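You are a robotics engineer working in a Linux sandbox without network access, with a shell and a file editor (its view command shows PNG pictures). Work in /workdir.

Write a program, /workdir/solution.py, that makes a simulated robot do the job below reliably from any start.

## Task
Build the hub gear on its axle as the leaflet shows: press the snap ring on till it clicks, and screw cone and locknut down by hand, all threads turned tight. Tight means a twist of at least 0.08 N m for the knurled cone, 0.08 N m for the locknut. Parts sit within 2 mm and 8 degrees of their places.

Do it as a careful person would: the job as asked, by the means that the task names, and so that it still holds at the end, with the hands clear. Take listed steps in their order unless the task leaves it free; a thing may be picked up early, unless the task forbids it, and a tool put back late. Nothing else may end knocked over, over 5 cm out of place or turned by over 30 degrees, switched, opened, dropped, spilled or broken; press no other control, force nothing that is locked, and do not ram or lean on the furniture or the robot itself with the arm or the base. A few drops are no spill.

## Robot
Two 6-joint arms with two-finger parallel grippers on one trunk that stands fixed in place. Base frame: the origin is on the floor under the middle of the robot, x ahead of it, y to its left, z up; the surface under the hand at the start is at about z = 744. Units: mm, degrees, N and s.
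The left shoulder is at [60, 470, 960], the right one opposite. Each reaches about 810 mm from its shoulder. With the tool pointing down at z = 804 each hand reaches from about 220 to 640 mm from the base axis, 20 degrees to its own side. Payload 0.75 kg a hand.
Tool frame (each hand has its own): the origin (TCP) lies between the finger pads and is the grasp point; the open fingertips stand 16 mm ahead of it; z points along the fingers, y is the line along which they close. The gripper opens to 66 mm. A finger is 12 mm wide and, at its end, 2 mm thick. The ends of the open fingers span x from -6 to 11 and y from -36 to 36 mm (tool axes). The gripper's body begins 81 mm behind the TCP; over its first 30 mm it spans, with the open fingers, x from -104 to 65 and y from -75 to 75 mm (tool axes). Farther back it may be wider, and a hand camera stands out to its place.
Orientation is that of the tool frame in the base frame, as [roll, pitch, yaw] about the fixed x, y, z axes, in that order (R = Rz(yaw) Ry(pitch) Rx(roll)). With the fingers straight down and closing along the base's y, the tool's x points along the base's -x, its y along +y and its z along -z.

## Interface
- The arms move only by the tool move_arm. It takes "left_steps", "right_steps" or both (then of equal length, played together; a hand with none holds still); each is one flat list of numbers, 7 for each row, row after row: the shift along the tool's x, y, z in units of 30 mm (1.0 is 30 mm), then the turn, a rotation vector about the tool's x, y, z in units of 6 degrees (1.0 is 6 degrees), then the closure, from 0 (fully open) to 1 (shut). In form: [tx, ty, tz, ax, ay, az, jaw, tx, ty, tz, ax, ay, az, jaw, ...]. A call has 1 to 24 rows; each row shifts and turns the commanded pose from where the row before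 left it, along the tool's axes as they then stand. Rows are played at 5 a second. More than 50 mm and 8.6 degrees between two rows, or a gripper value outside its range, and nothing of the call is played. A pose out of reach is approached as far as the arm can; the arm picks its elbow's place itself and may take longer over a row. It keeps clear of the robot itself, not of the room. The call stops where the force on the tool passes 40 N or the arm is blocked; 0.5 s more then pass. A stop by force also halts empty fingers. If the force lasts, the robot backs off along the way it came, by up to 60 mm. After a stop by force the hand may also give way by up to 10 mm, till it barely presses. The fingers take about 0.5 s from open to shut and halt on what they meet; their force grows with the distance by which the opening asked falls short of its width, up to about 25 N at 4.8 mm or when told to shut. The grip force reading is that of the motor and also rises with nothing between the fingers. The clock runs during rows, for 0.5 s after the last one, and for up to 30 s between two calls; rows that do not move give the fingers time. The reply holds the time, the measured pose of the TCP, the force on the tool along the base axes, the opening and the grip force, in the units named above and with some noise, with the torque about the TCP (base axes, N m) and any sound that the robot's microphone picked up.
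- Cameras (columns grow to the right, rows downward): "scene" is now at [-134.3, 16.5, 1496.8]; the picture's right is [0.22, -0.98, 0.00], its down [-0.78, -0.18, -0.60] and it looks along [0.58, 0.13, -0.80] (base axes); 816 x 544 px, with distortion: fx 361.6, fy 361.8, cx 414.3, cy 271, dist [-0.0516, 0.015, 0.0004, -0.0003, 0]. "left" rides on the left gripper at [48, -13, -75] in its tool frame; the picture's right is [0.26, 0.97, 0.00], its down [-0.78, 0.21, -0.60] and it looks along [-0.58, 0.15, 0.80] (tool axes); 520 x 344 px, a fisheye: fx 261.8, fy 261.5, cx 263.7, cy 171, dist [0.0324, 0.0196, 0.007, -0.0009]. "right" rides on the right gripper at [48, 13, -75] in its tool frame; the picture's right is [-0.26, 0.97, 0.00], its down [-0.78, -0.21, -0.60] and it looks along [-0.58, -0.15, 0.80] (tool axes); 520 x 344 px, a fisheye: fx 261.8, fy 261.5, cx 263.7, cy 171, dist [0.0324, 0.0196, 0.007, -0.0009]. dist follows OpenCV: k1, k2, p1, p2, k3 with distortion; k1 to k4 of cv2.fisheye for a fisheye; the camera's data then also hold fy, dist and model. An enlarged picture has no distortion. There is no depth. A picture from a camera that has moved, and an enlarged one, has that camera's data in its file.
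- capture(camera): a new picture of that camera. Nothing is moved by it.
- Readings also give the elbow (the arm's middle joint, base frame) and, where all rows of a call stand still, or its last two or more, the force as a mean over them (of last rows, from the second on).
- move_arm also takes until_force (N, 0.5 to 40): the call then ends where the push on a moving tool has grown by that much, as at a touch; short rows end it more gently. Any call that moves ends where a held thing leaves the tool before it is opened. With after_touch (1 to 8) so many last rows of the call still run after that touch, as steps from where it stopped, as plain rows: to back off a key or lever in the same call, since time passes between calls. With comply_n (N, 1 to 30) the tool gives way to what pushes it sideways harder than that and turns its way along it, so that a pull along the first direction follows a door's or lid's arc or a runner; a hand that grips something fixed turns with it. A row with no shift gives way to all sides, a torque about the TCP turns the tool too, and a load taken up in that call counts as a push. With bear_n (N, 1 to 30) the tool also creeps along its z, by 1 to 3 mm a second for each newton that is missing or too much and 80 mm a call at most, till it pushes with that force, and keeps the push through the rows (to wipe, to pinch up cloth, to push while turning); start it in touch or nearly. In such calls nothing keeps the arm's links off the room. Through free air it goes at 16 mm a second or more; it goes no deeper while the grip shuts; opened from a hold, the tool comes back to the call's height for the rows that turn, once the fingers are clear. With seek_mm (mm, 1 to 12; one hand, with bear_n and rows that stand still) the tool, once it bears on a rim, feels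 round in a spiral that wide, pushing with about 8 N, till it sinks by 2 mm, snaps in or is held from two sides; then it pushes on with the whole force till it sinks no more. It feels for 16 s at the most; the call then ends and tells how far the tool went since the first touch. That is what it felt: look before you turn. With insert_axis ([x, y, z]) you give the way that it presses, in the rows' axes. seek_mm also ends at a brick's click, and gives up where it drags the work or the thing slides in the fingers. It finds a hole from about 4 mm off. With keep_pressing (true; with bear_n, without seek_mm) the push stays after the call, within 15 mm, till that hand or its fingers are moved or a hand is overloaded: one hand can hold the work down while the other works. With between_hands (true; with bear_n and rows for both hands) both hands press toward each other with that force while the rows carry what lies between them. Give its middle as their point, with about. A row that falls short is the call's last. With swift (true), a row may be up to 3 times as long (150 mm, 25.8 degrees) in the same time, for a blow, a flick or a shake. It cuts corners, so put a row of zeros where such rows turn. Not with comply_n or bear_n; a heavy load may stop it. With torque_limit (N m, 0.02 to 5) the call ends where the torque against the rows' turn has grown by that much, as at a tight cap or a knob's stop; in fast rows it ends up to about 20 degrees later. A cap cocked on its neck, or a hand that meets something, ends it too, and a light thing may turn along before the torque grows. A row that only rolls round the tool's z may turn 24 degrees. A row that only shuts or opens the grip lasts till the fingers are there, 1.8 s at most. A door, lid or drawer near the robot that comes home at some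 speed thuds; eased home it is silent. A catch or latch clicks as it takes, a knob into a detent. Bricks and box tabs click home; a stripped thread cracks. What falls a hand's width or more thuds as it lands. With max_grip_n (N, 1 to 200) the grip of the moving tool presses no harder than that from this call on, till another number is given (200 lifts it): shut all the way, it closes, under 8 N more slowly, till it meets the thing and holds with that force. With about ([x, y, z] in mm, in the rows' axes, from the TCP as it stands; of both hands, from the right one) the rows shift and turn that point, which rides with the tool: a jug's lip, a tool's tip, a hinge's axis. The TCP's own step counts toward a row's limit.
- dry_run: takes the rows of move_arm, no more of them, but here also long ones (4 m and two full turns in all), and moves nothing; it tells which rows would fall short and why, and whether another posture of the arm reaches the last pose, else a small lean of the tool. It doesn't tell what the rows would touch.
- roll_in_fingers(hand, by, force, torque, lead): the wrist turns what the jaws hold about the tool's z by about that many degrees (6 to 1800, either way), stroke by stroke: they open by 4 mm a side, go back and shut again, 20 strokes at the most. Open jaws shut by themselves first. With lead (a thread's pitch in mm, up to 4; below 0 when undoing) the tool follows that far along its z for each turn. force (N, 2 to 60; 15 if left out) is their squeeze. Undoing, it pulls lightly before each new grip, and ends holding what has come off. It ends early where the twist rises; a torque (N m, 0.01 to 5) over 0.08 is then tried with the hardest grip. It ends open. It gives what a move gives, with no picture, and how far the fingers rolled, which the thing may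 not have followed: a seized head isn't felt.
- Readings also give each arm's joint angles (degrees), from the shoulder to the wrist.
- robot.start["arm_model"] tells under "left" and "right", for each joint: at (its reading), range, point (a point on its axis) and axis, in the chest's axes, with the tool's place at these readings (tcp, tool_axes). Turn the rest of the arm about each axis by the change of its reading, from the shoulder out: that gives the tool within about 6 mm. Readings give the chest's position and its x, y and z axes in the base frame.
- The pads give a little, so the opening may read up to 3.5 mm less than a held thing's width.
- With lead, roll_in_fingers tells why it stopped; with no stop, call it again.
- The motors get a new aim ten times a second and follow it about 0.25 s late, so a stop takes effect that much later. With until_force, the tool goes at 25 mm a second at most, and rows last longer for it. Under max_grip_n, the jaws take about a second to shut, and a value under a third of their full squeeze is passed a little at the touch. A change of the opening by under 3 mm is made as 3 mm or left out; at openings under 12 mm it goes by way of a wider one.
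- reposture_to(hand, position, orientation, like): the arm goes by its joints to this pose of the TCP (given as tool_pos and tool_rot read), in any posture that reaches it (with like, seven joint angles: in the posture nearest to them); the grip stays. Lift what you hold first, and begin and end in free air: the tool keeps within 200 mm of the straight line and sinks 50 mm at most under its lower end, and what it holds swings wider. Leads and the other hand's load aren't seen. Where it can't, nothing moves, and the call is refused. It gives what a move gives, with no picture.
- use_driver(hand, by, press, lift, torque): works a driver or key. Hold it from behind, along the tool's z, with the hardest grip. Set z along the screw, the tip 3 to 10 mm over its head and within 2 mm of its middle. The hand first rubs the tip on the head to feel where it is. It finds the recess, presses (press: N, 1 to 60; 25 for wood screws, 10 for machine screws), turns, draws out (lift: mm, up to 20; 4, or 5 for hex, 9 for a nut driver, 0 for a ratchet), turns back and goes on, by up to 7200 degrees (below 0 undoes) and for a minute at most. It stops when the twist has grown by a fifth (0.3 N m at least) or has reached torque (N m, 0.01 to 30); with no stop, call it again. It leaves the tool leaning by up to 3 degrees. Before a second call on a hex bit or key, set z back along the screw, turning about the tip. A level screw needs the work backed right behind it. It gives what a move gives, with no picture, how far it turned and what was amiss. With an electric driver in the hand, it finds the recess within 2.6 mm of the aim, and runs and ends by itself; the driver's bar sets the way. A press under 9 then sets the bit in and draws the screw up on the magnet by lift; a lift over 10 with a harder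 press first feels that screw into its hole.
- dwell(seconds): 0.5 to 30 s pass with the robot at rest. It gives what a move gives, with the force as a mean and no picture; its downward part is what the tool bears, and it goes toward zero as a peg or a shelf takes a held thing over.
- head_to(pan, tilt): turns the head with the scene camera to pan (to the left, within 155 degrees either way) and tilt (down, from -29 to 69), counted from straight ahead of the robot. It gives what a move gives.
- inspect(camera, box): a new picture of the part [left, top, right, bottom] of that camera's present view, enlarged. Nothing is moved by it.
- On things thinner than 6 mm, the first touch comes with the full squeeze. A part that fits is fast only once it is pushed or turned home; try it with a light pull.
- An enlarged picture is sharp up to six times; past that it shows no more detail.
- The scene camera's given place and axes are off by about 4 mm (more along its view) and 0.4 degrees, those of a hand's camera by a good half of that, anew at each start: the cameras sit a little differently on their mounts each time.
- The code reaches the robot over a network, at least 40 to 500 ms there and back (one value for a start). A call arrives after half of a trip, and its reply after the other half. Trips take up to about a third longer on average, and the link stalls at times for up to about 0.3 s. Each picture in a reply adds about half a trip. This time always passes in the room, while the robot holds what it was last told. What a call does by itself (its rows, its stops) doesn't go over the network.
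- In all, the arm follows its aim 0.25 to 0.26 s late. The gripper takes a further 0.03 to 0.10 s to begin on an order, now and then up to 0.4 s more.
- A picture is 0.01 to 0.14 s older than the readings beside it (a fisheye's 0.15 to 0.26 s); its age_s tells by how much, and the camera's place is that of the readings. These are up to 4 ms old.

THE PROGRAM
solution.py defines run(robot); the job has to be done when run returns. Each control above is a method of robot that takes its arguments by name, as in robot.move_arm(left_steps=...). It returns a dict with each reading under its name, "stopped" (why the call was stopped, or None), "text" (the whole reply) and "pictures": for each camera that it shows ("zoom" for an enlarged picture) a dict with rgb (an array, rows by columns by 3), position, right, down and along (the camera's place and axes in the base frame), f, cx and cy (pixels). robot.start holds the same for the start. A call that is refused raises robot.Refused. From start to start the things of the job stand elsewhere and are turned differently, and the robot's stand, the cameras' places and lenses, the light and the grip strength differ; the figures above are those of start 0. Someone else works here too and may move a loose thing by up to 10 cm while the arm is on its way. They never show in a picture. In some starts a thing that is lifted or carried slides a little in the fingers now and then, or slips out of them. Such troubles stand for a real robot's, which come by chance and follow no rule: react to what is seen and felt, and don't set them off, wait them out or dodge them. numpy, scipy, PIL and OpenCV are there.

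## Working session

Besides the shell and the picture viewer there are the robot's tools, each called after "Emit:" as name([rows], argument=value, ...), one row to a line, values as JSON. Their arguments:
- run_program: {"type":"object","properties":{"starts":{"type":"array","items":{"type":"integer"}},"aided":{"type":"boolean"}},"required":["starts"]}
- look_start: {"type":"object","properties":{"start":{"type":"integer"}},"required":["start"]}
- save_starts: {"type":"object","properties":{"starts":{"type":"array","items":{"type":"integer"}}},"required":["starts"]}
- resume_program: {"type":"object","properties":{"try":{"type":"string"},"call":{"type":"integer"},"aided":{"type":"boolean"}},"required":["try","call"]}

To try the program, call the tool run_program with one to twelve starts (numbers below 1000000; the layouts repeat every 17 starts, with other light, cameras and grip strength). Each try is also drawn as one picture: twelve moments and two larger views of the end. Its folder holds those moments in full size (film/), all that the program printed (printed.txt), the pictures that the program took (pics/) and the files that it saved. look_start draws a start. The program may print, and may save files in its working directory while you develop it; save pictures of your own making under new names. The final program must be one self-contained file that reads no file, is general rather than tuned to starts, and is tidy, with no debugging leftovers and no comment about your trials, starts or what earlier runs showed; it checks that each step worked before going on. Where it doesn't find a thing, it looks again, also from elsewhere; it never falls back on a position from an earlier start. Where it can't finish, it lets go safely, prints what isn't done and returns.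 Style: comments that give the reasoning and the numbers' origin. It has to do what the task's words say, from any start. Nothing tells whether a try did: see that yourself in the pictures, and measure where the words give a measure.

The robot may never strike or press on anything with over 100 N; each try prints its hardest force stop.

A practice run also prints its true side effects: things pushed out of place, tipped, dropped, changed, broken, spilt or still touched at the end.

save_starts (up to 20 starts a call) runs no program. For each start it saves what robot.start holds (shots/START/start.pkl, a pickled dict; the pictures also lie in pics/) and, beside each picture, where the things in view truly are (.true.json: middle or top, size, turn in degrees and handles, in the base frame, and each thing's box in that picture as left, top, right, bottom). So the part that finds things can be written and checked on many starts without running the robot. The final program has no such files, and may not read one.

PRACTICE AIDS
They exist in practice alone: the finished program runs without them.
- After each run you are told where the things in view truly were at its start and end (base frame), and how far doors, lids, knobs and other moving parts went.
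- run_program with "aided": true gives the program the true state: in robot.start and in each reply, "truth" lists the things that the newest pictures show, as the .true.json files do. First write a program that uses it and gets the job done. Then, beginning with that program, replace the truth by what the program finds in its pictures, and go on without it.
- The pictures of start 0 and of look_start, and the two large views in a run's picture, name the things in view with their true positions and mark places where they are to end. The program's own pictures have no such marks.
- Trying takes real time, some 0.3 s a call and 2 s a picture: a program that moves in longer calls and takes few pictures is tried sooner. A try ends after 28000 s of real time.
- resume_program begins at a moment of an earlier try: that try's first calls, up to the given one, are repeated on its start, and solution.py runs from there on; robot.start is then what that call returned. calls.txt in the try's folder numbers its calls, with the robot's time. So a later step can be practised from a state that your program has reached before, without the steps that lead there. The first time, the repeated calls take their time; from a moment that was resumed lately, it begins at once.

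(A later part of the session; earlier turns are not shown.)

```bash
cd /workdir; cat src/75_* src/80_*
```

```text
# ---------------------------------------------------------------------------------------------
# Choosing which hand takes which part, and how.
# ---------------------------------------------------------------------------------------------

RELAY = 3.0  # the cost of laying a part down on its way, to take it anew


class Seat:
    """Where a part belongs: its pose in the frame of its host (None: the axle), the height over
    that at which it meets something to slide onto, and from how high it may be let go."""

    def __init__(self, host, local, mouth=0.0, drop=0.0):
        self.host, self.local, self.mouth, self.drop = host, local, mouth, drop
        self.aside = host is not None and bool(local[:2, 3].any())  # on the hub, but beside the axle
        self.costs = self.lifts = None


class Plan:
    def __init__(self, cost, arm, part, grip, tilt, seat=None, turn=0.0, lift=0.0):
        self.cost, self.arm, self.part, self.grip, self.tilt = cost, arm, part, grip, tilt
        self.seat, self.turn, self.lift = seat, turn, lift

    @property
    def hold(self):
        return grip_pose(self.part.kind, self.grip, self.tilt)

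    @property
    def tool(self):
        return self.part.T @ self.hold


class Planner(Cell):
    def seat_pose(self, seat):
        return (self.bench.axle if seat.host is None else seat.host.T) @ seat.local

    def rate_seat(self, part, seat):
        lifts = np.linspace(0, seat.drop, math.ceil(seat.drop / 1.5) + 1)
        seat.costs, seat.lifts = self.bench.grip_costs(self.arms, part, self.seat_pose(seat), seat.mouth + RUN_UP,
                                                       lifts, 3, 2.5 if seat.mouth else 1)
        if part.kind is PAWL_KIND:
            seat.costs[:, 6:10] = seat.costs[:, [0, 1, 0, 1]]  # the sloping grips have squared up by then
            if seat.mouth:
                seat.costs[:, 2:] = np.inf
        return seat.costs.min()

    def match(self, part, costs, seat):
        """The best way to take a part, whose grips have these costs, straight to a seat."""
        kind, best = part.kind, Plan(np.inf, None, part, None, None)
        for turn in range(0, 360, kind.turn):
            shift = round(turn / 360 * len(kind.grips))
            total = costs + np.roll(seat.costs, -shift, 1)
            a, g, t = np.unravel_index(total.argmin(), total.shape)
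            if total[a, g, t] < best.cost:
                best = Plan(total[a, g, t], self.arms[a], part, kind.grips[g], TILTS[t], seat, turn,
                            seat.lifts[(g + shift) % len(kind.grips), t])
        return best

    def stopovers(self, part, arms, toppled=False, leaning=np.eye(3)):
        """A few roomy places on the mat that these arms reach well, as seats. A toppled part may
        also be laid on its side there, to face a way from which it can be stood up, or be stood
        up not quite: it rights itself from half of the lean at which it would fall."""
        def badness(spot):
            return 40 / min(spot[1], 30) + sum(max(norm((spot[0] - SHOULDERS[a.side])[:2]) - 470, 0) / 40 for a in arms)

        kind, chosen = part.kind, []
        for point, _ in sorted(self.bench.free_spots(part), key=badness):
            if len(chosen) < 3 + 2 * toppled and all(norm(point - other) > 30 + 20 * toppled for other in chosen):
                chosen.append(point)
        span = 360 if lean_of(leaning) else kind.turn
        attitudes = [rot_z(yaw) @ leaning for yaw in range(0, span, 30 if kind is PAWL_KIND or span > kind.turn else 60)]
        if toppled and kind is PAWL_KIND:
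            attitudes += [R @ rot([lean, 0, 0]) for R in attitudes for lean in (-10, 10)]
        attitudes += [rot_z(yaw) @ R for R in kind.falls if toppled and R is not ON_HEAD for yaw in range(0, 360, 45)]
        # To turn the driver over, the hand leans so far that it has to let go 10 mm over the mat.
        places = [settled(kind, R, point, point[2] + 10 * (kind is DRIVER and R[2, 2] < 0.9))
                  for point in chosen for R in attitudes]
        seats = [Seat(None, inverse(self.bench.axle) @ place, drop=2.0) for place in places]
        return [seat for seat in seats if self.rate_seat(part, seat) < np.inf]

    def relay(self, part, costs, seat):
        """The first move of the easiest way to a seat over up to three stopovers, with the cost of all of it."""
        ends = [self.arms[c.min((1, 2)).argmin()] for c in (costs, seat.costs)]
        stops, onward = self.stopovers(part, ends, lean_of(part.T) > 45), copy(seat)
        for _ in range(3):
            rests = [self.match(part, stop.costs, onward).cost for stop in stops]
            onward.costs = np.min([seat.costs] + [stop.costs + rest for stop, rest in zip(stops, rests)], 0)
        firsts = [self.match(part, costs, stop) for stop in stops]
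        ways = [(first.cost + rest, first) for first, rest in zip(firsts, rests)]
        return min([(np.inf, None)] + ways, key=lambda way: way[0])

    def make_room(self, part):
        """The move that takes away a neighbour which keeps the hands from a part, or None."""
        others = [p for p in self.bench.known(part) if not p.built]
        for other in sorted(others, key=lambda p: norm((p.T - part.T)[:3, 3]) - p.kind.radius)[:4]:
            place, other.T = other.T, None
            helps = self.bench.grip_costs(self.arms, part, part.T)[0].min() < np.inf
            other.T = place
            costs = self.bench.grip_costs(self.arms, other, place)[0]
            if helps and costs.min() < np.inf:
                stops = self.stopovers(other, [self.arms[costs.min((1, 2)).argmin()]])
                plans = [self.match(other, costs, stop) for stop in stops]
                if plans:
                    return min(plans, key=lambda plan: plan.cost)
        return None

    def choose(self, parts, seats):
        """The next move: the easiest one of the best pairing of parts and seats. Where no one grip
        suits both ends, the move goes to a stopover on the mat."""
        picks = {part: self.bench.grip_costs(self.arms, part, part.T)[0] for part in parts}
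        plans = {(part, seat): self.match(part, picks[part], seat) for part in parts for seat in seats}

        def cost(pair):
            # A part that lies on the hub is in the way of the others, so it goes first.
            urgent = pair[0].T[2, 3] > TABLE + 25
            return min(plans[pair].cost, picks[pair[0]].min() + pair[1].costs.min() + RELAY, 100) - 50 * urgent

        pairings = [list(zip(order, others)) for order in permutations(parts) for others in permutations(seats)]
        part, seat = min(min(pairings, key=lambda pairs: sum(map(cost, pairs))), key=cost)
        best = plans[part, seat]
        print('  choose', part.kind.name, f'direct {best.cost:.1f} pick {picks[part].min():.1f} seat {seat.costs.min():.1f} lean {lean_of(part.T):.0f}')  #dbg
        if picks[part].min() == np.inf:
            best = self.make_room(part) or best
        elif picks[part].min() + seat.costs.min() + RELAY < best.cost:
            total, first = self.relay(part, picks[part], seat)
            best = first if total < best.cost else best
        if best.cost == np.inf:
            self.forget(part, f"no hand can take the {part.kind.name} to its place")
        return best


# ---------------------------------------------------------------------------------------------
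# Picking parts up and putting them in their places. Each arm keeps an error of its own of some
# tenths of a mm, so the hand that does a job measures both the part and the place with its camera.
# ---------------------------------------------------------------------------------------------

class Fitter(Planner):
    def sight(self, arm, part, T, margin):
        """A close-up of a part at T, with what may hide it."""
        kind = part.kind
        middle = kind.middle(T)
        view = arm.look(middle, math.hypot(kind.radius, kind.height / 2) + margin)
        if view is None:
            raise Trouble(f"the {kind.name} is out of the camera's view")
        hiders = self.bench.hiders(view, middle, kind.radius, self.bench.family(part))
        return view, hiders + ([arm.fingers(0.1)] if part is arm.part else arm.hiders(0.8))

    def see_loose(self, arm, part):
        kind, floor = part.kind, self.bench.axle[2, 3]
        view, hiders = self.sight(arm, part, part.T, 14)
        standing = lean_of(part.T) < 30 and part.T[2, 3] < floor + 16
        if standing:
            T = locate(view, kind, part.T[:3, 3], self.bench.axle, hiders, 8, 3)
            prior = spread(3, 0.2 if kind in SLIM else 3, 6, 0.7 + lean_of(T) / 10)
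            T = by_lugs(view, kind, refine([(view, hiders)], kind.shape, T, prior, reaches=(6, 4, 3, 2)).T, hiders)
        else:
            T = lock_on(view, kind.shape, twists(kind, part.T, 4), 2, hiders, spread(1, 1.5, 3, 0.7))
        score = agreement(view, kind.shape, T, hiders)
        if kind is PIN and lean_of(T) > 75:
            score, T = lying_pin([(view, hiders)], kind.middle(part.T), [kind.middle(part.T)[2] - kind.radius], 12)
            T = T if T[:3, 2] @ part.T[:3, 2] > 0 else T @ pose([0, 0, kind.height], ON_HEAD)
        elif score < 0.62:
            _, merit, other = locate_fallen([(view, hiders)], kind, kind.middle(part.T), [kind.lowest(part.T)], 10,
                                            lambda T: lean_of(T) > 15 or not (standing and kind in SLIM))
            T, score = (other, merit) if merit > score + 0.05 else (T, score)
        show('far ' + kind.name, view, [(kind.shape, T, hiders)], f'{score:.2f}')  #dbg
        print(f'    loose {kind.name} score {score:.2f} lean {lean_of(T):.0f}', pose_step(T, part.T)[:3], T[:3, 3])  #dbg
        dump('loose', arm, view, kind, T, hiders, self.bench.axle[2, 3])  #dbg
        if score < 0.42:
            self.forget(part, f"the {kind.name} is not where it was")
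        part.T = T

    def see_held(self, arm, needed=True):
        """Measure how the part lies in the fingers; it may have slid. To lay it on the mat, that
        need not succeed."""
        view, hiders = self.sight(arm, arm.part, arm.tool @ arm.held, 6)
        kind, expected = arm.part.kind, arm.tool @ arm.held  # the look has brought fresh readings
        if arm.width < 3:
            raise Trouble(f"the {kind.name} has slipped out of the hand")
        T = lock_on(view, kind.shape, twists(kind, expected, 3), 1.5, hiders, spread(1, 1.2, 4, 0.6))
        # The flat ends of a pawl tend to square up to the pads.
        pads, line, ends = apply(arm.tool, PADS), arm.tool[:3, 1], expected[:3, 0]
        starts = [expected] + [turned(expected, np.cross(ends, line) / (ends @ line) / DEG, pads)] * bool(
            kind is PAWL_KIND and 0.8 < abs(ends @ line) < 0.995)
        # Between the pads it can sink and swing about the line along which they close.
        swung = [turned(guess, angle * line, pads)
                 for start in starts for guess in twists(kind, start, 8, 1.2) for angle in (0, -5, 5, -10, 10)]
        rivals = [lock_on(view, kind.shape, [shifted(guess, -sunk * UP) for guess in swung], 2.5, hiders,
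                          spread(1.5, 2.5, 4, 1.2)) for sunk in (0, 3, 6, 9)]
        T = likeliest(view, kind.shape, T, rivals, hiders)
        score = agreement(view, kind.shape, T, hiders)
        show('held ' + kind.name, view, [(kind.shape, T, hiders)], f'{score:.2f}')  #dbg
        print(f'    held {kind.name} score {score:.2f} w {arm.width}', pose_step(inverse(arm.tool) @ T, arm.held))  #dbg
        dump('held', arm, view, kind, T, hiders, expected[2, 3])  #dbg
        if score > 0.3:
            arm.held = inverse(arm.tool) @ T
        elif needed:
            raise Trouble(f"the {kind.name} does not lie in the hand as it should")

    def see_stand(self, arm):
        axle = self.bench.axle
        view = arm.look(apply(axle, [[x, y, 0] for x, y in rectangle(32, 32)] + [[0, 0, AXLE_TOP]]), 4)
        if view is None:
            return axle
        hiders = [(p.kind.shape, p.T, 0.7) for p in self.bench.known() if p.built] + arm.hiders(1.5)
        T = lock_on(view, AXLE, [axle], 4, hiders, spread(1, 0.22, 0.3, 0.6))
        show('stand', view, [(AXLE, T, hiders)], f'{agreement(view, AXLE, T, hiders):.2f}')  #dbg
        print(f'    stand {agreement(view, AXLE, T, hiders):.2f} n {len(matches(view, AXLE, T, hiders)[0])}', pose_step(T, axle))  #dbg
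        return T if agreement(view, AXLE, T, hiders) > 0.45 else axle

    def see_built(self, arm, part, turns=True):
        """Measure a part that sits on the axle, with all that it bears: it has some play there and
        may have turned. A far turn is believed only if it fits clearly better, and none at all
        without `turns`."""
        kind, shape = part.kind, Shape()
        for member in self.bench.family(part):
            shape.add(member.kind.shape, inverse(part.T) @ member.T)
        view, hiders = self.sight(arm, part, part.T, 4)
        expected = pose(self.seat_pose(part.seat)[:3, 3], rot_z(yaw_of(part.T)))
        prior = spread(1, 0.3, 3 if turns else 0.1, 0.5)
        T, other = (lock_on(view, shape, twists(kind, expected, span, step), 3, hiders, prior, expected)
                    for span, step in ((8 * turns, 1), (90 * turns, 1.3)))
        if evidence(view, shape, other, hiders) > evidence(view, shape, T, hiders) + 20:
            T = other
        score = agreement(view, shape, T, hiders)  #dbg
        dump('built', arm, view, kind, T, hiders, expected[2, 3])  #dbg
        show('built ' + kind.name, view, [(shape, T, hiders)], f'{score:.2f}')  #dbg
        print(f'    built {kind.name} score {score:.2f}', pose_step(T, self.seat_pose(part.seat)))  #dbg
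        self.bench.move(part, T)
        return T

    def see_host(self, arm, seat):
        if not seat.mouth:
            return self.bench.axle
        if seat.host is None:
            return self.see_stand(arm)
        # A held ball ring hides all that would show how the gear ring is turned.
        return self.see_built(arm, seat.host, arm.part.kind is not BALL_RING)

    def see_over(self, arm, part, T, span, twist=9):
        """The pose of a part that is expected at T or up to a span higher, or None if it is not seen."""
        kind = part.kind
        view, hiders = self.sight(arm, part, shifted(T, span / 2 * UP), 3 + span / 2)
        guesses = [shifted(guess, z * UP) for guess in twists(kind, T, twist) for z in np.arange(0, span + 1, 2)]
        seen = lock_on(view, kind.shape, guesses, 3, hiders, spread(0.7, 2, 4, 3), T)
        score = agreement(view, kind.shape, seen, hiders)
        show('check ' + kind.name, view, [(kind.shape, seen, hiders)], f'{score:.2f}')  #dbg
        print(f'    check {kind.name} score {score:.2f}', pose_step(seen, T))  #dbg
        dump('check', arm, view, kind, seen, hiders, T[2, 3])  #dbg
        # Seen from above, an empty hole looks somewhat like a pin's end.
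        return seen if score > (0.62 if kind is PIN else 0.45) else None

    def way_in(self, arm, goal, width):
        """The line along which the hand, with what it holds, best comes down to a pose."""
        lines, costs = zip(*arm.slants(goal))
        steps = np.array([[height * line for height in (7, 14, RUN_UP)] for line in lines])
        clear = self.bench.clearance(apply(goal, arm.outline(width)) + steps[:, :, None]).min(1)
        return lines[np.argmin(costs + 6 / np.clip(clear, 0.1, 6))]

    def hover(self, plan):
        """Go over a part with the fingers as far out of the camera's way as there is room for."""
        kind = plan.part.kind
        T = shifted(plan.tool, max(RUN_UP, kind.height - kind.tip + 20) * UP)
        widths = np.linspace(OPENING, opening_for(plan.grip.width), 8)
        self.take(plan.arm)
        self.travel(plan.arm, T, max(widths, key=lambda w: min(self.bench.clearance(apply(T, hand_points(w))), 7)))

    def grasp(self, plan):
        """Come down over a part with open fingers and shut them on it. For a part that lies flat on
        the mat, they go on till they touch that."""
        arm, part, width = plan.arm, plan.part, plan.grip.width
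        grounded = apply(plan.tool, hand_points(width))[:, 2].min() < self.bench.axle[2, 3] + 0.5
        # Of sloping fingers, the upper one would pass over the part if they stayed high.
        low = grounded or plan.grip.slope != 0
        allowed = 2.5 if grounded else 0.3 if low else min(1.8, (part.kind.height - part.kind.tip) / 3)
        for leniency in (1, 1, 1.3, 1.6):
            arm.opening = opening_for(width)
            arm.approach(plan.tool, PADS, self.way_in(arm, plan.tool, arm.opening), 1.5 * low)
            miss = apply(arm.tool, PADS) - apply(plan.tool, PADS)
            print('    shut: miss', miss, 'grounded' * bool(grounded))  #dbg
            if norm(miss[:2]) < 2 * leniency and -3 * leniency < miss[2] < allowed * leniency:
                arm.send([], 0, rest=1)
                break
            arm.go([arm.q] + arm.line(shifted(plan.tool, RUN_UP * UP), arm.tool, 6))
        print(f'    shut: width {arm.width} of {width}')  #dbg
        # The pads give, so the opening reads about 1 mm less than the part is wide.
        if abs(arm.width + 1 - width) > 2:
            arm.go([arm.q], opening_for(width), rest=3)
            arm.rise(30)
            raise Trouble(f"the fingers did not get hold of the {part.kind.name}")
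        arm.held = inverse(arm.tool) @ part.T
        arm.held[1, 3] -= apply(arm.held, [*plan.grip.point, part.kind.tip])[1]

    def pick(self, plan):
        """Take a loose part. The close look may call for another grip, and that for another look.
        Returns the plan as it was carried out, or None if the part lies so otherwise that it fails."""
        part, kind = plan.part, plan.part.kind
        for firmness in (1, 2, 4, 8):
            self.hover(plan)
            before, tool = plan, plan.tool
            self.see_loose(plan.arm, part)
            # A round part's yaw is arbitrary, so the grips are compared by where they put the hand.
            turn = unlikeness(part.T @ grip_poses(kind), tool)
            other = np.array([0.6 * (arm is not plan.arm) + np.minimum(25 * turn, 0.6) for arm in self.arms])
            plan = self.match(part, self.bench.grip_costs(self.arms, part, part.T)[0] + firmness * other, plan.seat)
            if plan.cost > before.cost + 4 + firmness:
                return None
            change = pose_step(plan.tool, tool)
            if plan.arm is before.arm and norm(change[3:]) < 25 and norm(change[:3]) < 10:
                break
        else:
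            return None
        print(f'  pick {kind.name} {plan.arm.side} cost {plan.cost:.1f} b {plan.grip.bearing:.0f} tilt {plan.tilt} turn {plan.turn} lift {plan.lift:.1f} slope {plan.grip.slope}')  #dbg
        self.grasp(plan)
        plan.arm.part, part.T = part, None
        plan.arm.rise(25, rest=2)
        self.see_held(plan.arm)
        plan.grip = kind.grips[kind.grips.index(plan.grip) % 2] if plan.grip.slope else plan.grip
        return plan

    def aim(self, plan, host=None):
        """The tool pose that has the held part in its seat. One that has tipped far in the fingers
        can only be set down on the mat, as it hangs."""
        kind, seat, askew = plan.part.kind, plan.seat, plan.hold @ plan.arm.held
        T = (self.seat_pose(seat) if host is None else host @ seat.local) @ pose(rotation=rot_z(plan.turn))
        if lean_of(askew) > 14 and seat.mouth:
            raise Trouble(f"the {kind.name} has tipped in the fingers")
        spun = T @ pose(rotation=rot_z(yaw_of(askew)))
        if not seat.mouth:
            T = settled(kind, (T @ askew if lean_of(askew) > 14 else spun)[:3, :3], kind.middle(T), kind.lowest(T))
        elif kind.turn < 10:
            T = spun
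        return T @ inverse(plan.arm.held)

    def sink(self, arm, goal, point, lag, beyond):
        """Go straight down to a pose, aiming so far beyond it. The soft arm pushes with about 1.3 N for
        each mm that it falls behind, so it gives up at a lag. Returns by how much it misses the pose."""
        miss = apply(arm.tool, point) - apply(goal, point)
        height = miss[2]
        trace = []  #dbg
        while True:
            trace.append((height, miss[2] - height))  #dbg
            step = min(lag - max(miss[2] - height, 0), max(miss[2] + 0.3, height + beyond), 4.5)
            if step < 1:
                print('    sink', *[f'{h:.0f}:{l:.1f}' for h, l in trace], miss[:2])  #dbg
                return miss
            arm.shift(-step * UP)
            height, miss = height - step, apply(arm.tool, point) - apply(goal, point)

    def insert(self, plan):
        """Bring the held part into its seat; where it lands on the rim, look again and try again.
        Returns the pose of the seat."""
        arm, seat, name = plan.arm, plan.seat, plan.part.kind.name
        lift = plan.lift * bool(seat.mouth)  # on the mat, the fingers may as well touch
        # Parts that go beside the axle first come down a little farther from it.
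        away = 4 * unit((self.seat_pose(seat) - self.bench.axle)[:3, 3] * [1, 1, 0]) * seat.aside
        self.travel(arm, shifted(self.aim(plan), (seat.mouth + RUN_UP) * UP + away))
        # If two tries at the place as it is seen miss, the next ones go round it.
        offsets = [0 * UP] * 2 + [polar(r, 144 * k + 40 * r) for r in (0.8, 1.5) for k in range(5)]
        for attempt, offset in enumerate(offsets):
            self.see_held(arm, seat.mouth > 0)
            host = self.see_host(arm, seat)
            goal, point, leeway = self.aim(plan, host), arm.held[:3, 3], attempt / 8
            entry = shifted(goal, max(seat.mouth, lift + 1) * UP)
            off = arm.approach(shifted(entry, offset), point, self.way_in(arm, entry, arm.width), 1.0)
            # Far off, a push would only bear on the rim and shove the host about. And a part that is to
            # be let go over the mouth is not pushed at all, for the fingers would slide on the host.
            hanging = lift > seat.mouth - 2.9 and (apply(arm.tool, point) - apply(goal, point))[2] < lift + 1.5
            lag = 0 if seat.mouth and (hanging or off > 1.4 + leeway) else 4.5 + attempt // 4 * 1.5
            # The clutch has to centre the gear ring, which has play on the axle, so it is always pushed.
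            beyond = 2.5 if plan.part.kind is CLUTCH or not (lift or seat.aside) else 0
            miss = self.sink(arm, shifted(goal, lift * UP), point, lag, beyond)
            print(f'    attempt {attempt}: above {miss[2]:.1f} lift {lift:.1f} mouth {seat.mouth:.0f}')  #dbg
            if not seat.mouth and miss[2] < 3 + plan.lift + attempt:
                return host @ seat.local
            # A part that is let go before it has entered has to hang right over its place.
            guided = miss[2] + lift < seat.mouth - 2.2
            if seat.mouth and miss[2] < 1.6 + leeway and (guided or norm(miss[:2]) < 0.8 + leeway):
                # If it has met a rim, it may have been pushed up through the fingers instead.
                self.see_held(arm)
                if (arm.tool @ arm.held)[2, 3] < apply(arm.tool, point)[2] + 1.5:
                    return host @ seat.local
            arm.go([arm.q] + arm.line(shifted(goal, (seat.mouth + RUN_UP) * UP), arm.tool, 6), rest=2)
        raise Trouble(f"the {name} does not go into its place")

    def let_go(self, arm, width):
        """Take the push off, open a little and rise."""
        arm.go([arm.q], rest=0)
        arm.send([], opening_for(width, 3), rest=1)
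        arm.part = None
        arm.rise(30, rest=2)

    def sits(self, T, place):
        """The tolerance is 2 mm; sideways, the play of the part's host adds to it, and nothing can sit
        too low. A part that leans by more than the pictures' error has caught on a rim."""
        return norm((T - place)[:2, 3]) < 2.6 and -3 < (T - place)[2, 3] < 1.9 and lean_of(T) < 3.6

    def put(self, plan):
        """Set the held part down and see whether it sits. One that does not stays a loose part."""
        arm, part, seat = plan.arm, plan.part, plan.seat
        place = self.insert(plan)
        T = arm.tool @ arm.held
        if seat.mouth:
            part.T = pose(place[:3, 3], rot_z(yaw_of(T)))
        else:
            R = rot_z(yaw_of(T)) if lean_of(T) < 18 else T[:3, :3]
            part.T = settled(part.kind, R, part.kind.middle(T), self.bench.axle[2, 3])
        self.let_go(arm, plan.grip.width)
        if not seat.mouth:
            return
        low = shifted(part.T, -2 * UP)
        for again in range(2):
            arm = again and self.visit(part.kind.middle(part.T), 140, [arm.camera[:3, 3]]) or arm
            seen = self.see_over(arm, part, low, min(seat.mouth, 8) + 2)
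            if seen is not None and seat.aside:
                part.T = seen
                place = self.see_built(arm, seat.host) @ seat.local  # the push may have turned the host
            if seen is not None and self.sits(seen, place):
                part.T, part.seat = pose(place[:3, 3], rot_z(yaw_of(seen))), seat
                return
        print('NOT SEATED', part.kind.name)  #dbg
        part.T = seen
        if seen is None:
            raise Trouble(f"the {part.kind.name} is not seen in its place")
```

```bash
cd /workdir; cat src/85_* src/90_*; cat dev/x64.py
```

```text
# ---------------------------------------------------------------------------------------------
# Turning, pressing and screwing parts that sit on the axle.
# ---------------------------------------------------------------------------------------------

PITCH = 1.0
THREADS = {CONE: 98.0, NUT: 107.0}  # the heights at which they come to bear
# The twist is read from the wrist's motor, whose friction adds up to 0.1 N m; 0.08 are asked for.
TIGHT = 0.19


class Fastener(Fitter):
    def stroke(self, plan, angle, push=0.0):
        """Swing the gripped part about its axis and let go. With a push it is on a thread, and goes
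        in steps. Tells whether it came tight: the twist has to last over three further small steps,
        which add 0.1 N m, or to be twice as high."""
        arm, start, axis = plan.arm, plan.arm.tool, plan.part.T[:3, 3]
        done, strained = 0.0, 0
        twists = []  #dbg
        while 0 < strained < 4 or not strained and done < abs(angle) - 1:
            step = 5 if strained else min(abs(angle) - done, 15 if push else 360)
            angles = np.sign(angle) * np.linspace(done, done + step, math.ceil(step / 7.6) + 1)[1:]
            feed = bool(push) * PITCH / 360 * UP
            path = [arm.readings_for(shifted(turned(start, a * UP, axis), a * feed)) for a in angles]
            arm.send([arm.lead(arm.bearing_down(q, PADS, push)) for q in path], rest=0 if push else 1)
            done, strained = done + step, (strained + 1 + (arm.twist > 2 * TIGHT)) * (push and arm.twist > TIGHT)
            twists.append(arm.twist)  #dbg
        print('    twists', *np.round(twists, 2), 'w', arm.width, arm.heard, (apply(arm.tool, PADS) - apply(start, PADS)))  #dbg
        turn = wrap(yaw_of(arm.tool @ arm.held) - yaw_of(plan.part.T))
        self.bench.move(plan.part, plan.part.T @ pose(rotation=rot_z(turn)))
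        self.let_go(arm, plan.grip.width)
        return strained >= 4

    def plan_stroke(self, part, angle, lift=0):
        """The grip for the longest easy stroke, up to an angle, on a part that sits on the axle."""
        kind = part.kind
        costs = worst = self.bench.grip_costs(self.arms, part, part.T, RUN_UP, (lift,), gap=4, care=0.5)[0]
        rolls = np.array([joints(arm.side, part.T @ grip_poses(kind))[..., 5] for arm in self.arms])
        step, best = math.copysign(360 / len(kind.grips), angle), None
        for k in range(1, math.ceil(angle / step - 0.01) + 1):
            worst = np.maximum(worst, np.roll(costs, -k * int(np.sign(angle)), 1))
            # The wrist stays well off its stop at half a turn, which would feel like a tight thread.
            worst = np.where(np.abs(rolls - k * step) < 152, worst, np.inf)
            a, g, t = np.unravel_index(worst.argmin(), worst.shape)
            if best and worst[a, g, t] > costs.min() + 1.5:
                break
            best = Plan(worst[a, g, t], self.arms[a], part, kind.grips[g], TILTS[t], turn=step * min(k, angle / step))
        if best.cost == np.inf:
            raise Trouble(f"no hand can reach the {kind.name}")
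        print(f'  stroke {kind.name} {best.arm.side} by {best.turn:.0f} tilt {best.tilt} cost {best.cost:.1f}')  #dbg
        return best

    def due_yaw(self, part):
        """The nearest yaw at which a built part stands as the leaflet draws it."""
        return yaw_of(part.T) - wrap(yaw_of(part.T) - yaw_of(self.seat_pose(part.seat)), part.kind.turn)

    def turn(self, part, yaw):
        """Turn a part that sits on the axle to a yaw."""
        for _ in range(6):
            if abs(wrap(yaw - yaw_of(part.T))) < 3.5:
                return
            plan = self.plan_stroke(part, wrap(yaw - yaw_of(part.T)))
            self.hover(plan)
            self.see_built(plan.arm, part)
            self.grasp(plan)
            self.stroke(plan, plan.turn)
            self.see_built(plan.arm, part)

    def see_on_axle(self, arm, part, low, twist=9):
        """Measure a part that is expected up to 6 mm over a pose. If it is not seen from another
        side either, it has come off and must be searched for."""
        seen = self.see_over(arm, part, low, 6, twist)
        if seen is None:
            other = self.visit(low[:3, 3], 140, [arm.camera[:3, 3]]) or arm
            if self.see_over(other, part, low, 6, twist) is None:
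                part.T = part.seat = None
            raise Trouble(f"the {part.kind.name} is not seen on the axle")
        return seen

    def clicked(self):
        return any(sound in arm.heard for arm in self.arms for sound in ("snap", "click"))

    def turn_over(self, ring):
        """Take the snap ring and set it on its edge on the mat, 10 degrees past upright, so that it
        falls on its other face. It has to be searched for after that."""
        ring.seat = None
        for _ in range(4):
            costs = self.bench.grip_costs(self.arms, ring, ring.T)[0]
            edges = self.stopovers(ring, [self.arms[costs.min((1, 2)).argmin()]], leaning=rot([100, 0, 0]))
            if not edges:
                break
            edge = min(edges, key=lambda seat: (self.match(ring, costs, seat).cost, seat.costs.min()))
            plan = self.pick(self.choose([ring], [edge]))
            if plan is not None:
                self.put(plan)
                if plan.seat is edge:
                    break
                self.see_loose(plan.arm, ring)
        ring.T = None

    def press_home(self, ring):
        """Push the snap ring down with both fingertips till it clicks; that takes about 21 N."""
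        plan = self.plan_stroke(ring, 6, lift=4)
        arm, T = plan.arm, self.seat_pose(ring.seat)
        for _ in range(3):
            if self.clicked():
                return
            self.hover(plan)
            seen = self.see_on_axle(arm, ring, shifted(T, -2 * UP))
            # The lower corners of the fingertips go on the wire's crest, clear of the driver's wall.
            corners, R = PADS + [np.clip(plan.tilt / 2, -5, 5), 0, 0], plan.tool[:3, :3]
            goal = pose(seen[:3, 3] + (SNAP_RING.height + 0.2) * UP - R @ corners, R)
            arm.opening = 37
            arm.approach(goal, corners, self.way_in(arm, goal, arm.opening))
            touch = arm.q
            for force in range(4, 33, 4):
                arm.send([arm.lead(arm.bearing_down(touch, corners, force))], rest=2)
                print('    press', force, apply(arm.tool, corners) - apply(goal, corners), arm.reply[arm.side + '_ft_force'], arm.heard)  #dbg
                if self.clicked():
                    break
            arm.go([arm.q])
            arm.rise(30)
        if not self.clicked():
            self.turn_over(ring)
            raise Trouble("the snap ring does not click")

    def see_on_thread(self, arm, part):
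        """Measure how far down a threaded part is. Returns how far it has still to go."""
        home = self.bench.axle[2, 3] + THREADS[part.kind]
        low = pose([*self.bench.axle[:2, 3], max(home - 1, part.T[2, 3] - 3)], part.T[:3, :3])
        seen = self.see_on_axle(arm, part, low, 30)
        part.T = pose(seen[:3, 3], rot_z(yaw_of(seen)))
        return seen[2, 3] - home

    def screw_down(self, part):
        """Run a threaded part down clockwise, stroke by stroke, till it is tight at its height. That
        is measured to about 0.5 mm; if it seems higher, the part has to be tight for a second grip too."""
        kind, turns, tight = part.kind, 0.0, False
        while turns < 16:
            plan = self.plan_stroke(part, -300)
            self.hover(plan)
            self.see_on_thread(plan.arm, part)
            left = part.T[2, 3] - self.bench.axle[2, 3] - THREADS[kind]  #dbg
            self.grasp(plan)
            before, tight = tight, self.stroke(plan, plan.turn, push=2.0)
            turns -= plan.turn / 360
            print(f'    left {left:.1f} turns {turns:.1f} tight {tight}')  #dbg
            if tight and self.see_on_thread(plan.arm, part) < (1.8 if before else 0.7):
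                return
        raise Trouble(f"the {kind.name} does not come tight")


# ---------------------------------------------------------------------------------------------
# The job, in the leaflet's order.
# ---------------------------------------------------------------------------------------------

class Job(Fastener):
    @property
    def faults(self):
        """What can go wrong. A ValueError comes of reckoning with a pose that no arm reaches."""
        return Trouble, self.robot.Refused, ValueError

    def top(self, kind):
        return [p for p in self.bench.parts if p.kind is kind and p.built][-1]

    def on_axle(self, height, mouth=AXLE_TOP, drop=2.0):
        """A seat around the axle, turned as the leaflet draws it."""
        return [Seat(None, pose([0, 0, height], rot_z(-90)), mouth - height, drop)]

    def on(self, kind, point, mouth, drop, yaws=(0,)):
        """Seats at a point of a built part, repeated at these angles about its axis."""
        return [Seat(self.top(kind), pose(rotation=rot_z(yaw)) @ pose(point), mouth, drop) for yaw in yaws]

    def steps(self):
        """Each kind of part with its seats; heights were measured on the kit."""
        yield CAGE, self.on_axle(29, 53, 4)
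        yield CARRIER, self.on_axle(35, SUN_TOP)
        yield PIN, self.on(CARRIER, [0, PIN_CIRCLE, 3], 7, 3, (0, 120, 240))
        yield PLANET, self.on(CARRIER, [0, PIN_CIRCLE, 10], 13, 4, (0, 120, 240))
        yield GEAR_RING, self.on_axle(45)
        yield PAWL_KIND, self.on(GEAR_RING, [0, POCKET_RADIUS, 17], 5, 1, (0, 180))
        yield CLUTCH, self.on_axle(62)
        yield BALL_RING, self.on(GEAR_RING, [0, 0, 17], 13, 2)
        yield CAGE, self.on(BALL_RING, [0, 0, 16], 5, 3)
        yield DRIVER, self.on_axle(76)
        yield DUST_RING, self.on(DRIVER, [0, 0, 12], 10, 2)
        yield SPROCKET, self.on(DRIVER, [0, 0, 15], 7, 2)
        # The last three come to rest short of their places: on the catch, and on the thread's start.
        yield SNAP_RING, self.on(DRIVER, [0, 0, 20], 2.2, 1.5)
        yield CONE, self.on_axle(104)
        yield NUT, self.on_axle(113, drop=0)

    def ease(self, part, seat):
        """The hand can hardly reach over the axle into the carrier's far hole, so the carrier is
        turned by a third, which leaves it standing as before."""
        host, start = seat.host, seat.host.T
        yaws, costs = [self.due_yaw(host) + third for third in (-120, 120)], []
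        for yaw in yaws:
            self.bench.move(host, pose(start[:3, 3], rot_z(yaw)))
            costs.append(self.rate_seat(part, seat))
        self.bench.move(host, start)
        self.turn(host, yaws[np.argmin(costs)])
        self.rate_seat(part, seat)

    def fill(self, kind, seats):
        """Get one more part into one of these free seats, or a step nearer to it."""
        parts = [p for p in self.bench.known() if p.kind is kind and not p.built]
        if not parts:
            raise Trouble(f"no {kind.name} is to be seen")
        for part, seat in product(parts, seats):
            if self.sits(part.T, self.seat_pose(seat)):
                part.seat = seat
                return
        costs = [self.rate_seat(parts[0], seat) for seat in seats]
        if kind in (PIN, PLANET) and min(costs) > 5:
            self.ease(parts[0], seats[np.argmin(costs)])
        plan = self.pick(self.choose(parts, seats))
        if plan is not None:
            self.put(plan)

    def lay_down(self, arm):
        """Put what the hand holds on a free place of the mat, as level as the hand can hold it there."""
        part = arm.part
        turn = unlikeness(grip_poses(part.kind), inverse(arm.held))
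        costs = np.array([np.where((other is arm) & (turn < 0.5), 60 * turn, np.inf) for other in self.arms])
        plans = [self.match(part, costs, seat) for seat in self.stopovers(part, [arm], bool(part.kind.falls))]
        plans = sorted((plan for plan in plans if plan.cost < np.inf), key=lambda plan: plan.cost)
        if not plans:
            raise Trouble(f"there is no place to lay the {part.kind.name} down")
        self.put(plans[0])

    def caught(self, arm):
        """Whether a hand is fast on the axle: its part has jammed there, or has slipped out so that
        the fingers have shut on the axle itself."""
        pads = apply(inverse(self.bench.axle) @ arm.tool, PADS)
        narrow = arm.width < min(grip.width for grip in arm.part.kind.grips) - 4
        return norm(pads[:2]) < 12 and pads[2] < AXLE_TOP and (narrow or "force" in arm.stop)

    def free_hands(self):
        for arm in self.arms:
            arm.send([], rest=2)
            if arm.part is not None and self.caught(arm):
                arm.part = None
            if arm.part is not None and arm.width > 3:
                self.lay_down(arm)
            if arm.part is None and arm.opening == 0:
                self.let_go(arm, arm.width)
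            arm.part = None
            self.travel(arm, self.raised(arm, arm.wanted))
            arm.jump(self.raised(arm, arm.wanted, CRUISE + 20))
            self.park(arm)

    def finish(self, part):
        """What is left to do when the last part of a step is in its seat."""
        if part.kind in (PLANET, PAWL_KIND):
            self.turn(part.seat.host, self.due_yaw(part.seat.host))
        elif part.kind is SNAP_RING:
            self.press_home(part)
        elif part.kind in THREADS:
            self.screw_down(part)

    def build(self, kind, seats):
        """One step of the leaflet. After any trouble, the hands are freed and the bench is looked over."""
        troubles = 0  # in a row
        for arm in self.arms:
            arm.heard = ""
        for _ in range(14 + 6 * len(seats)):
            try:
                if troubles:
                    self.free_hands()
                    self.survey()
                free = [seat for seat in seats if all(p.seat is not seat for p in self.bench.parts)]
                if not free:
                    return self.finish(self.top(kind))
                self.fill(kind, free)
                troubles = 0
                checkpoint(self.robot, self, f'{sum(p.built for p in self.bench.parts):02d}_{self.robot.n}')  #dbg
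            except self.faults as trouble:
                print(f"Trouble: {trouble}.")
                checkpoint(self.robot, self, f't_{self.robot.n}')  #dbg
                troubles += 1
                if troubles == 8:
                    break
                if time.time() - BEGAN > 5400: print('Not done: out of real time'); raise SystemError  #dbg
        raise Trouble(f"the {kind.name} could not be fitted")


def run(robot):
    robot = Counted(robot)  #dbg
    job = Job(robot)
    try:
        job.start()
        checkpoint(robot, job, '00')  #dbg
        for kind, seats in job.steps():
            job.build(kind, seats)
        print("Done: the hub is built, the snap ring has clicked, and cone and locknut are tight.")
    except job.faults as trouble:
        print(f"Not done: {trouble}, so this and all later steps of the leaflet are left.")
    except Exception:  #dbg
        import traceback; print('Not done: crash'); print(traceback.format_exc()); return  #dbg
    try:
        job.free_hands()
    except job.faults as trouble:
        print(f"Not done: the hands are not back at rest, since {trouble}.")
_start=Job.start
_put=Fitter.put
_survey=Cell.survey
def put(self,plan):
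    _put(self,plan)
    T=plan.part.T
    if plan.part.kind is SNAP_RING and lean_of(T)>45:
        up=unit(np.cross(np.cross(T[:3,2],UP),T[:3,2]))
        self.last=(plan.part.kind.middle(T),unit(up*[1,1,0]),lean_of(T))
Fitter.put=put
def survey(self):
    _survey(self)
    ring=[p for p in self.bench.parts if p.kind is SNAP_RING][0]
    last=getattr(self,'last',None); self.last=None
    if last and ring.T is not None: print('RESULT lean %.0f fell by %.0f, aside %.0f'%(last[2],(ring.T[:3,3]-last[0])@last[1],(ring.T[:3,3]-last[0])@np.cross(UP,last[1])))
Cell.survey=survey
def start(job):
    _start(job)
    ring=[p for p in job.bench.parts if p.kind is SNAP_RING][0]
    try: job.turn_over(ring)
    except Trouble as t: print('Trouble: '+str(t))
    job.free_hands(); job.survey()
Job.start=start
```

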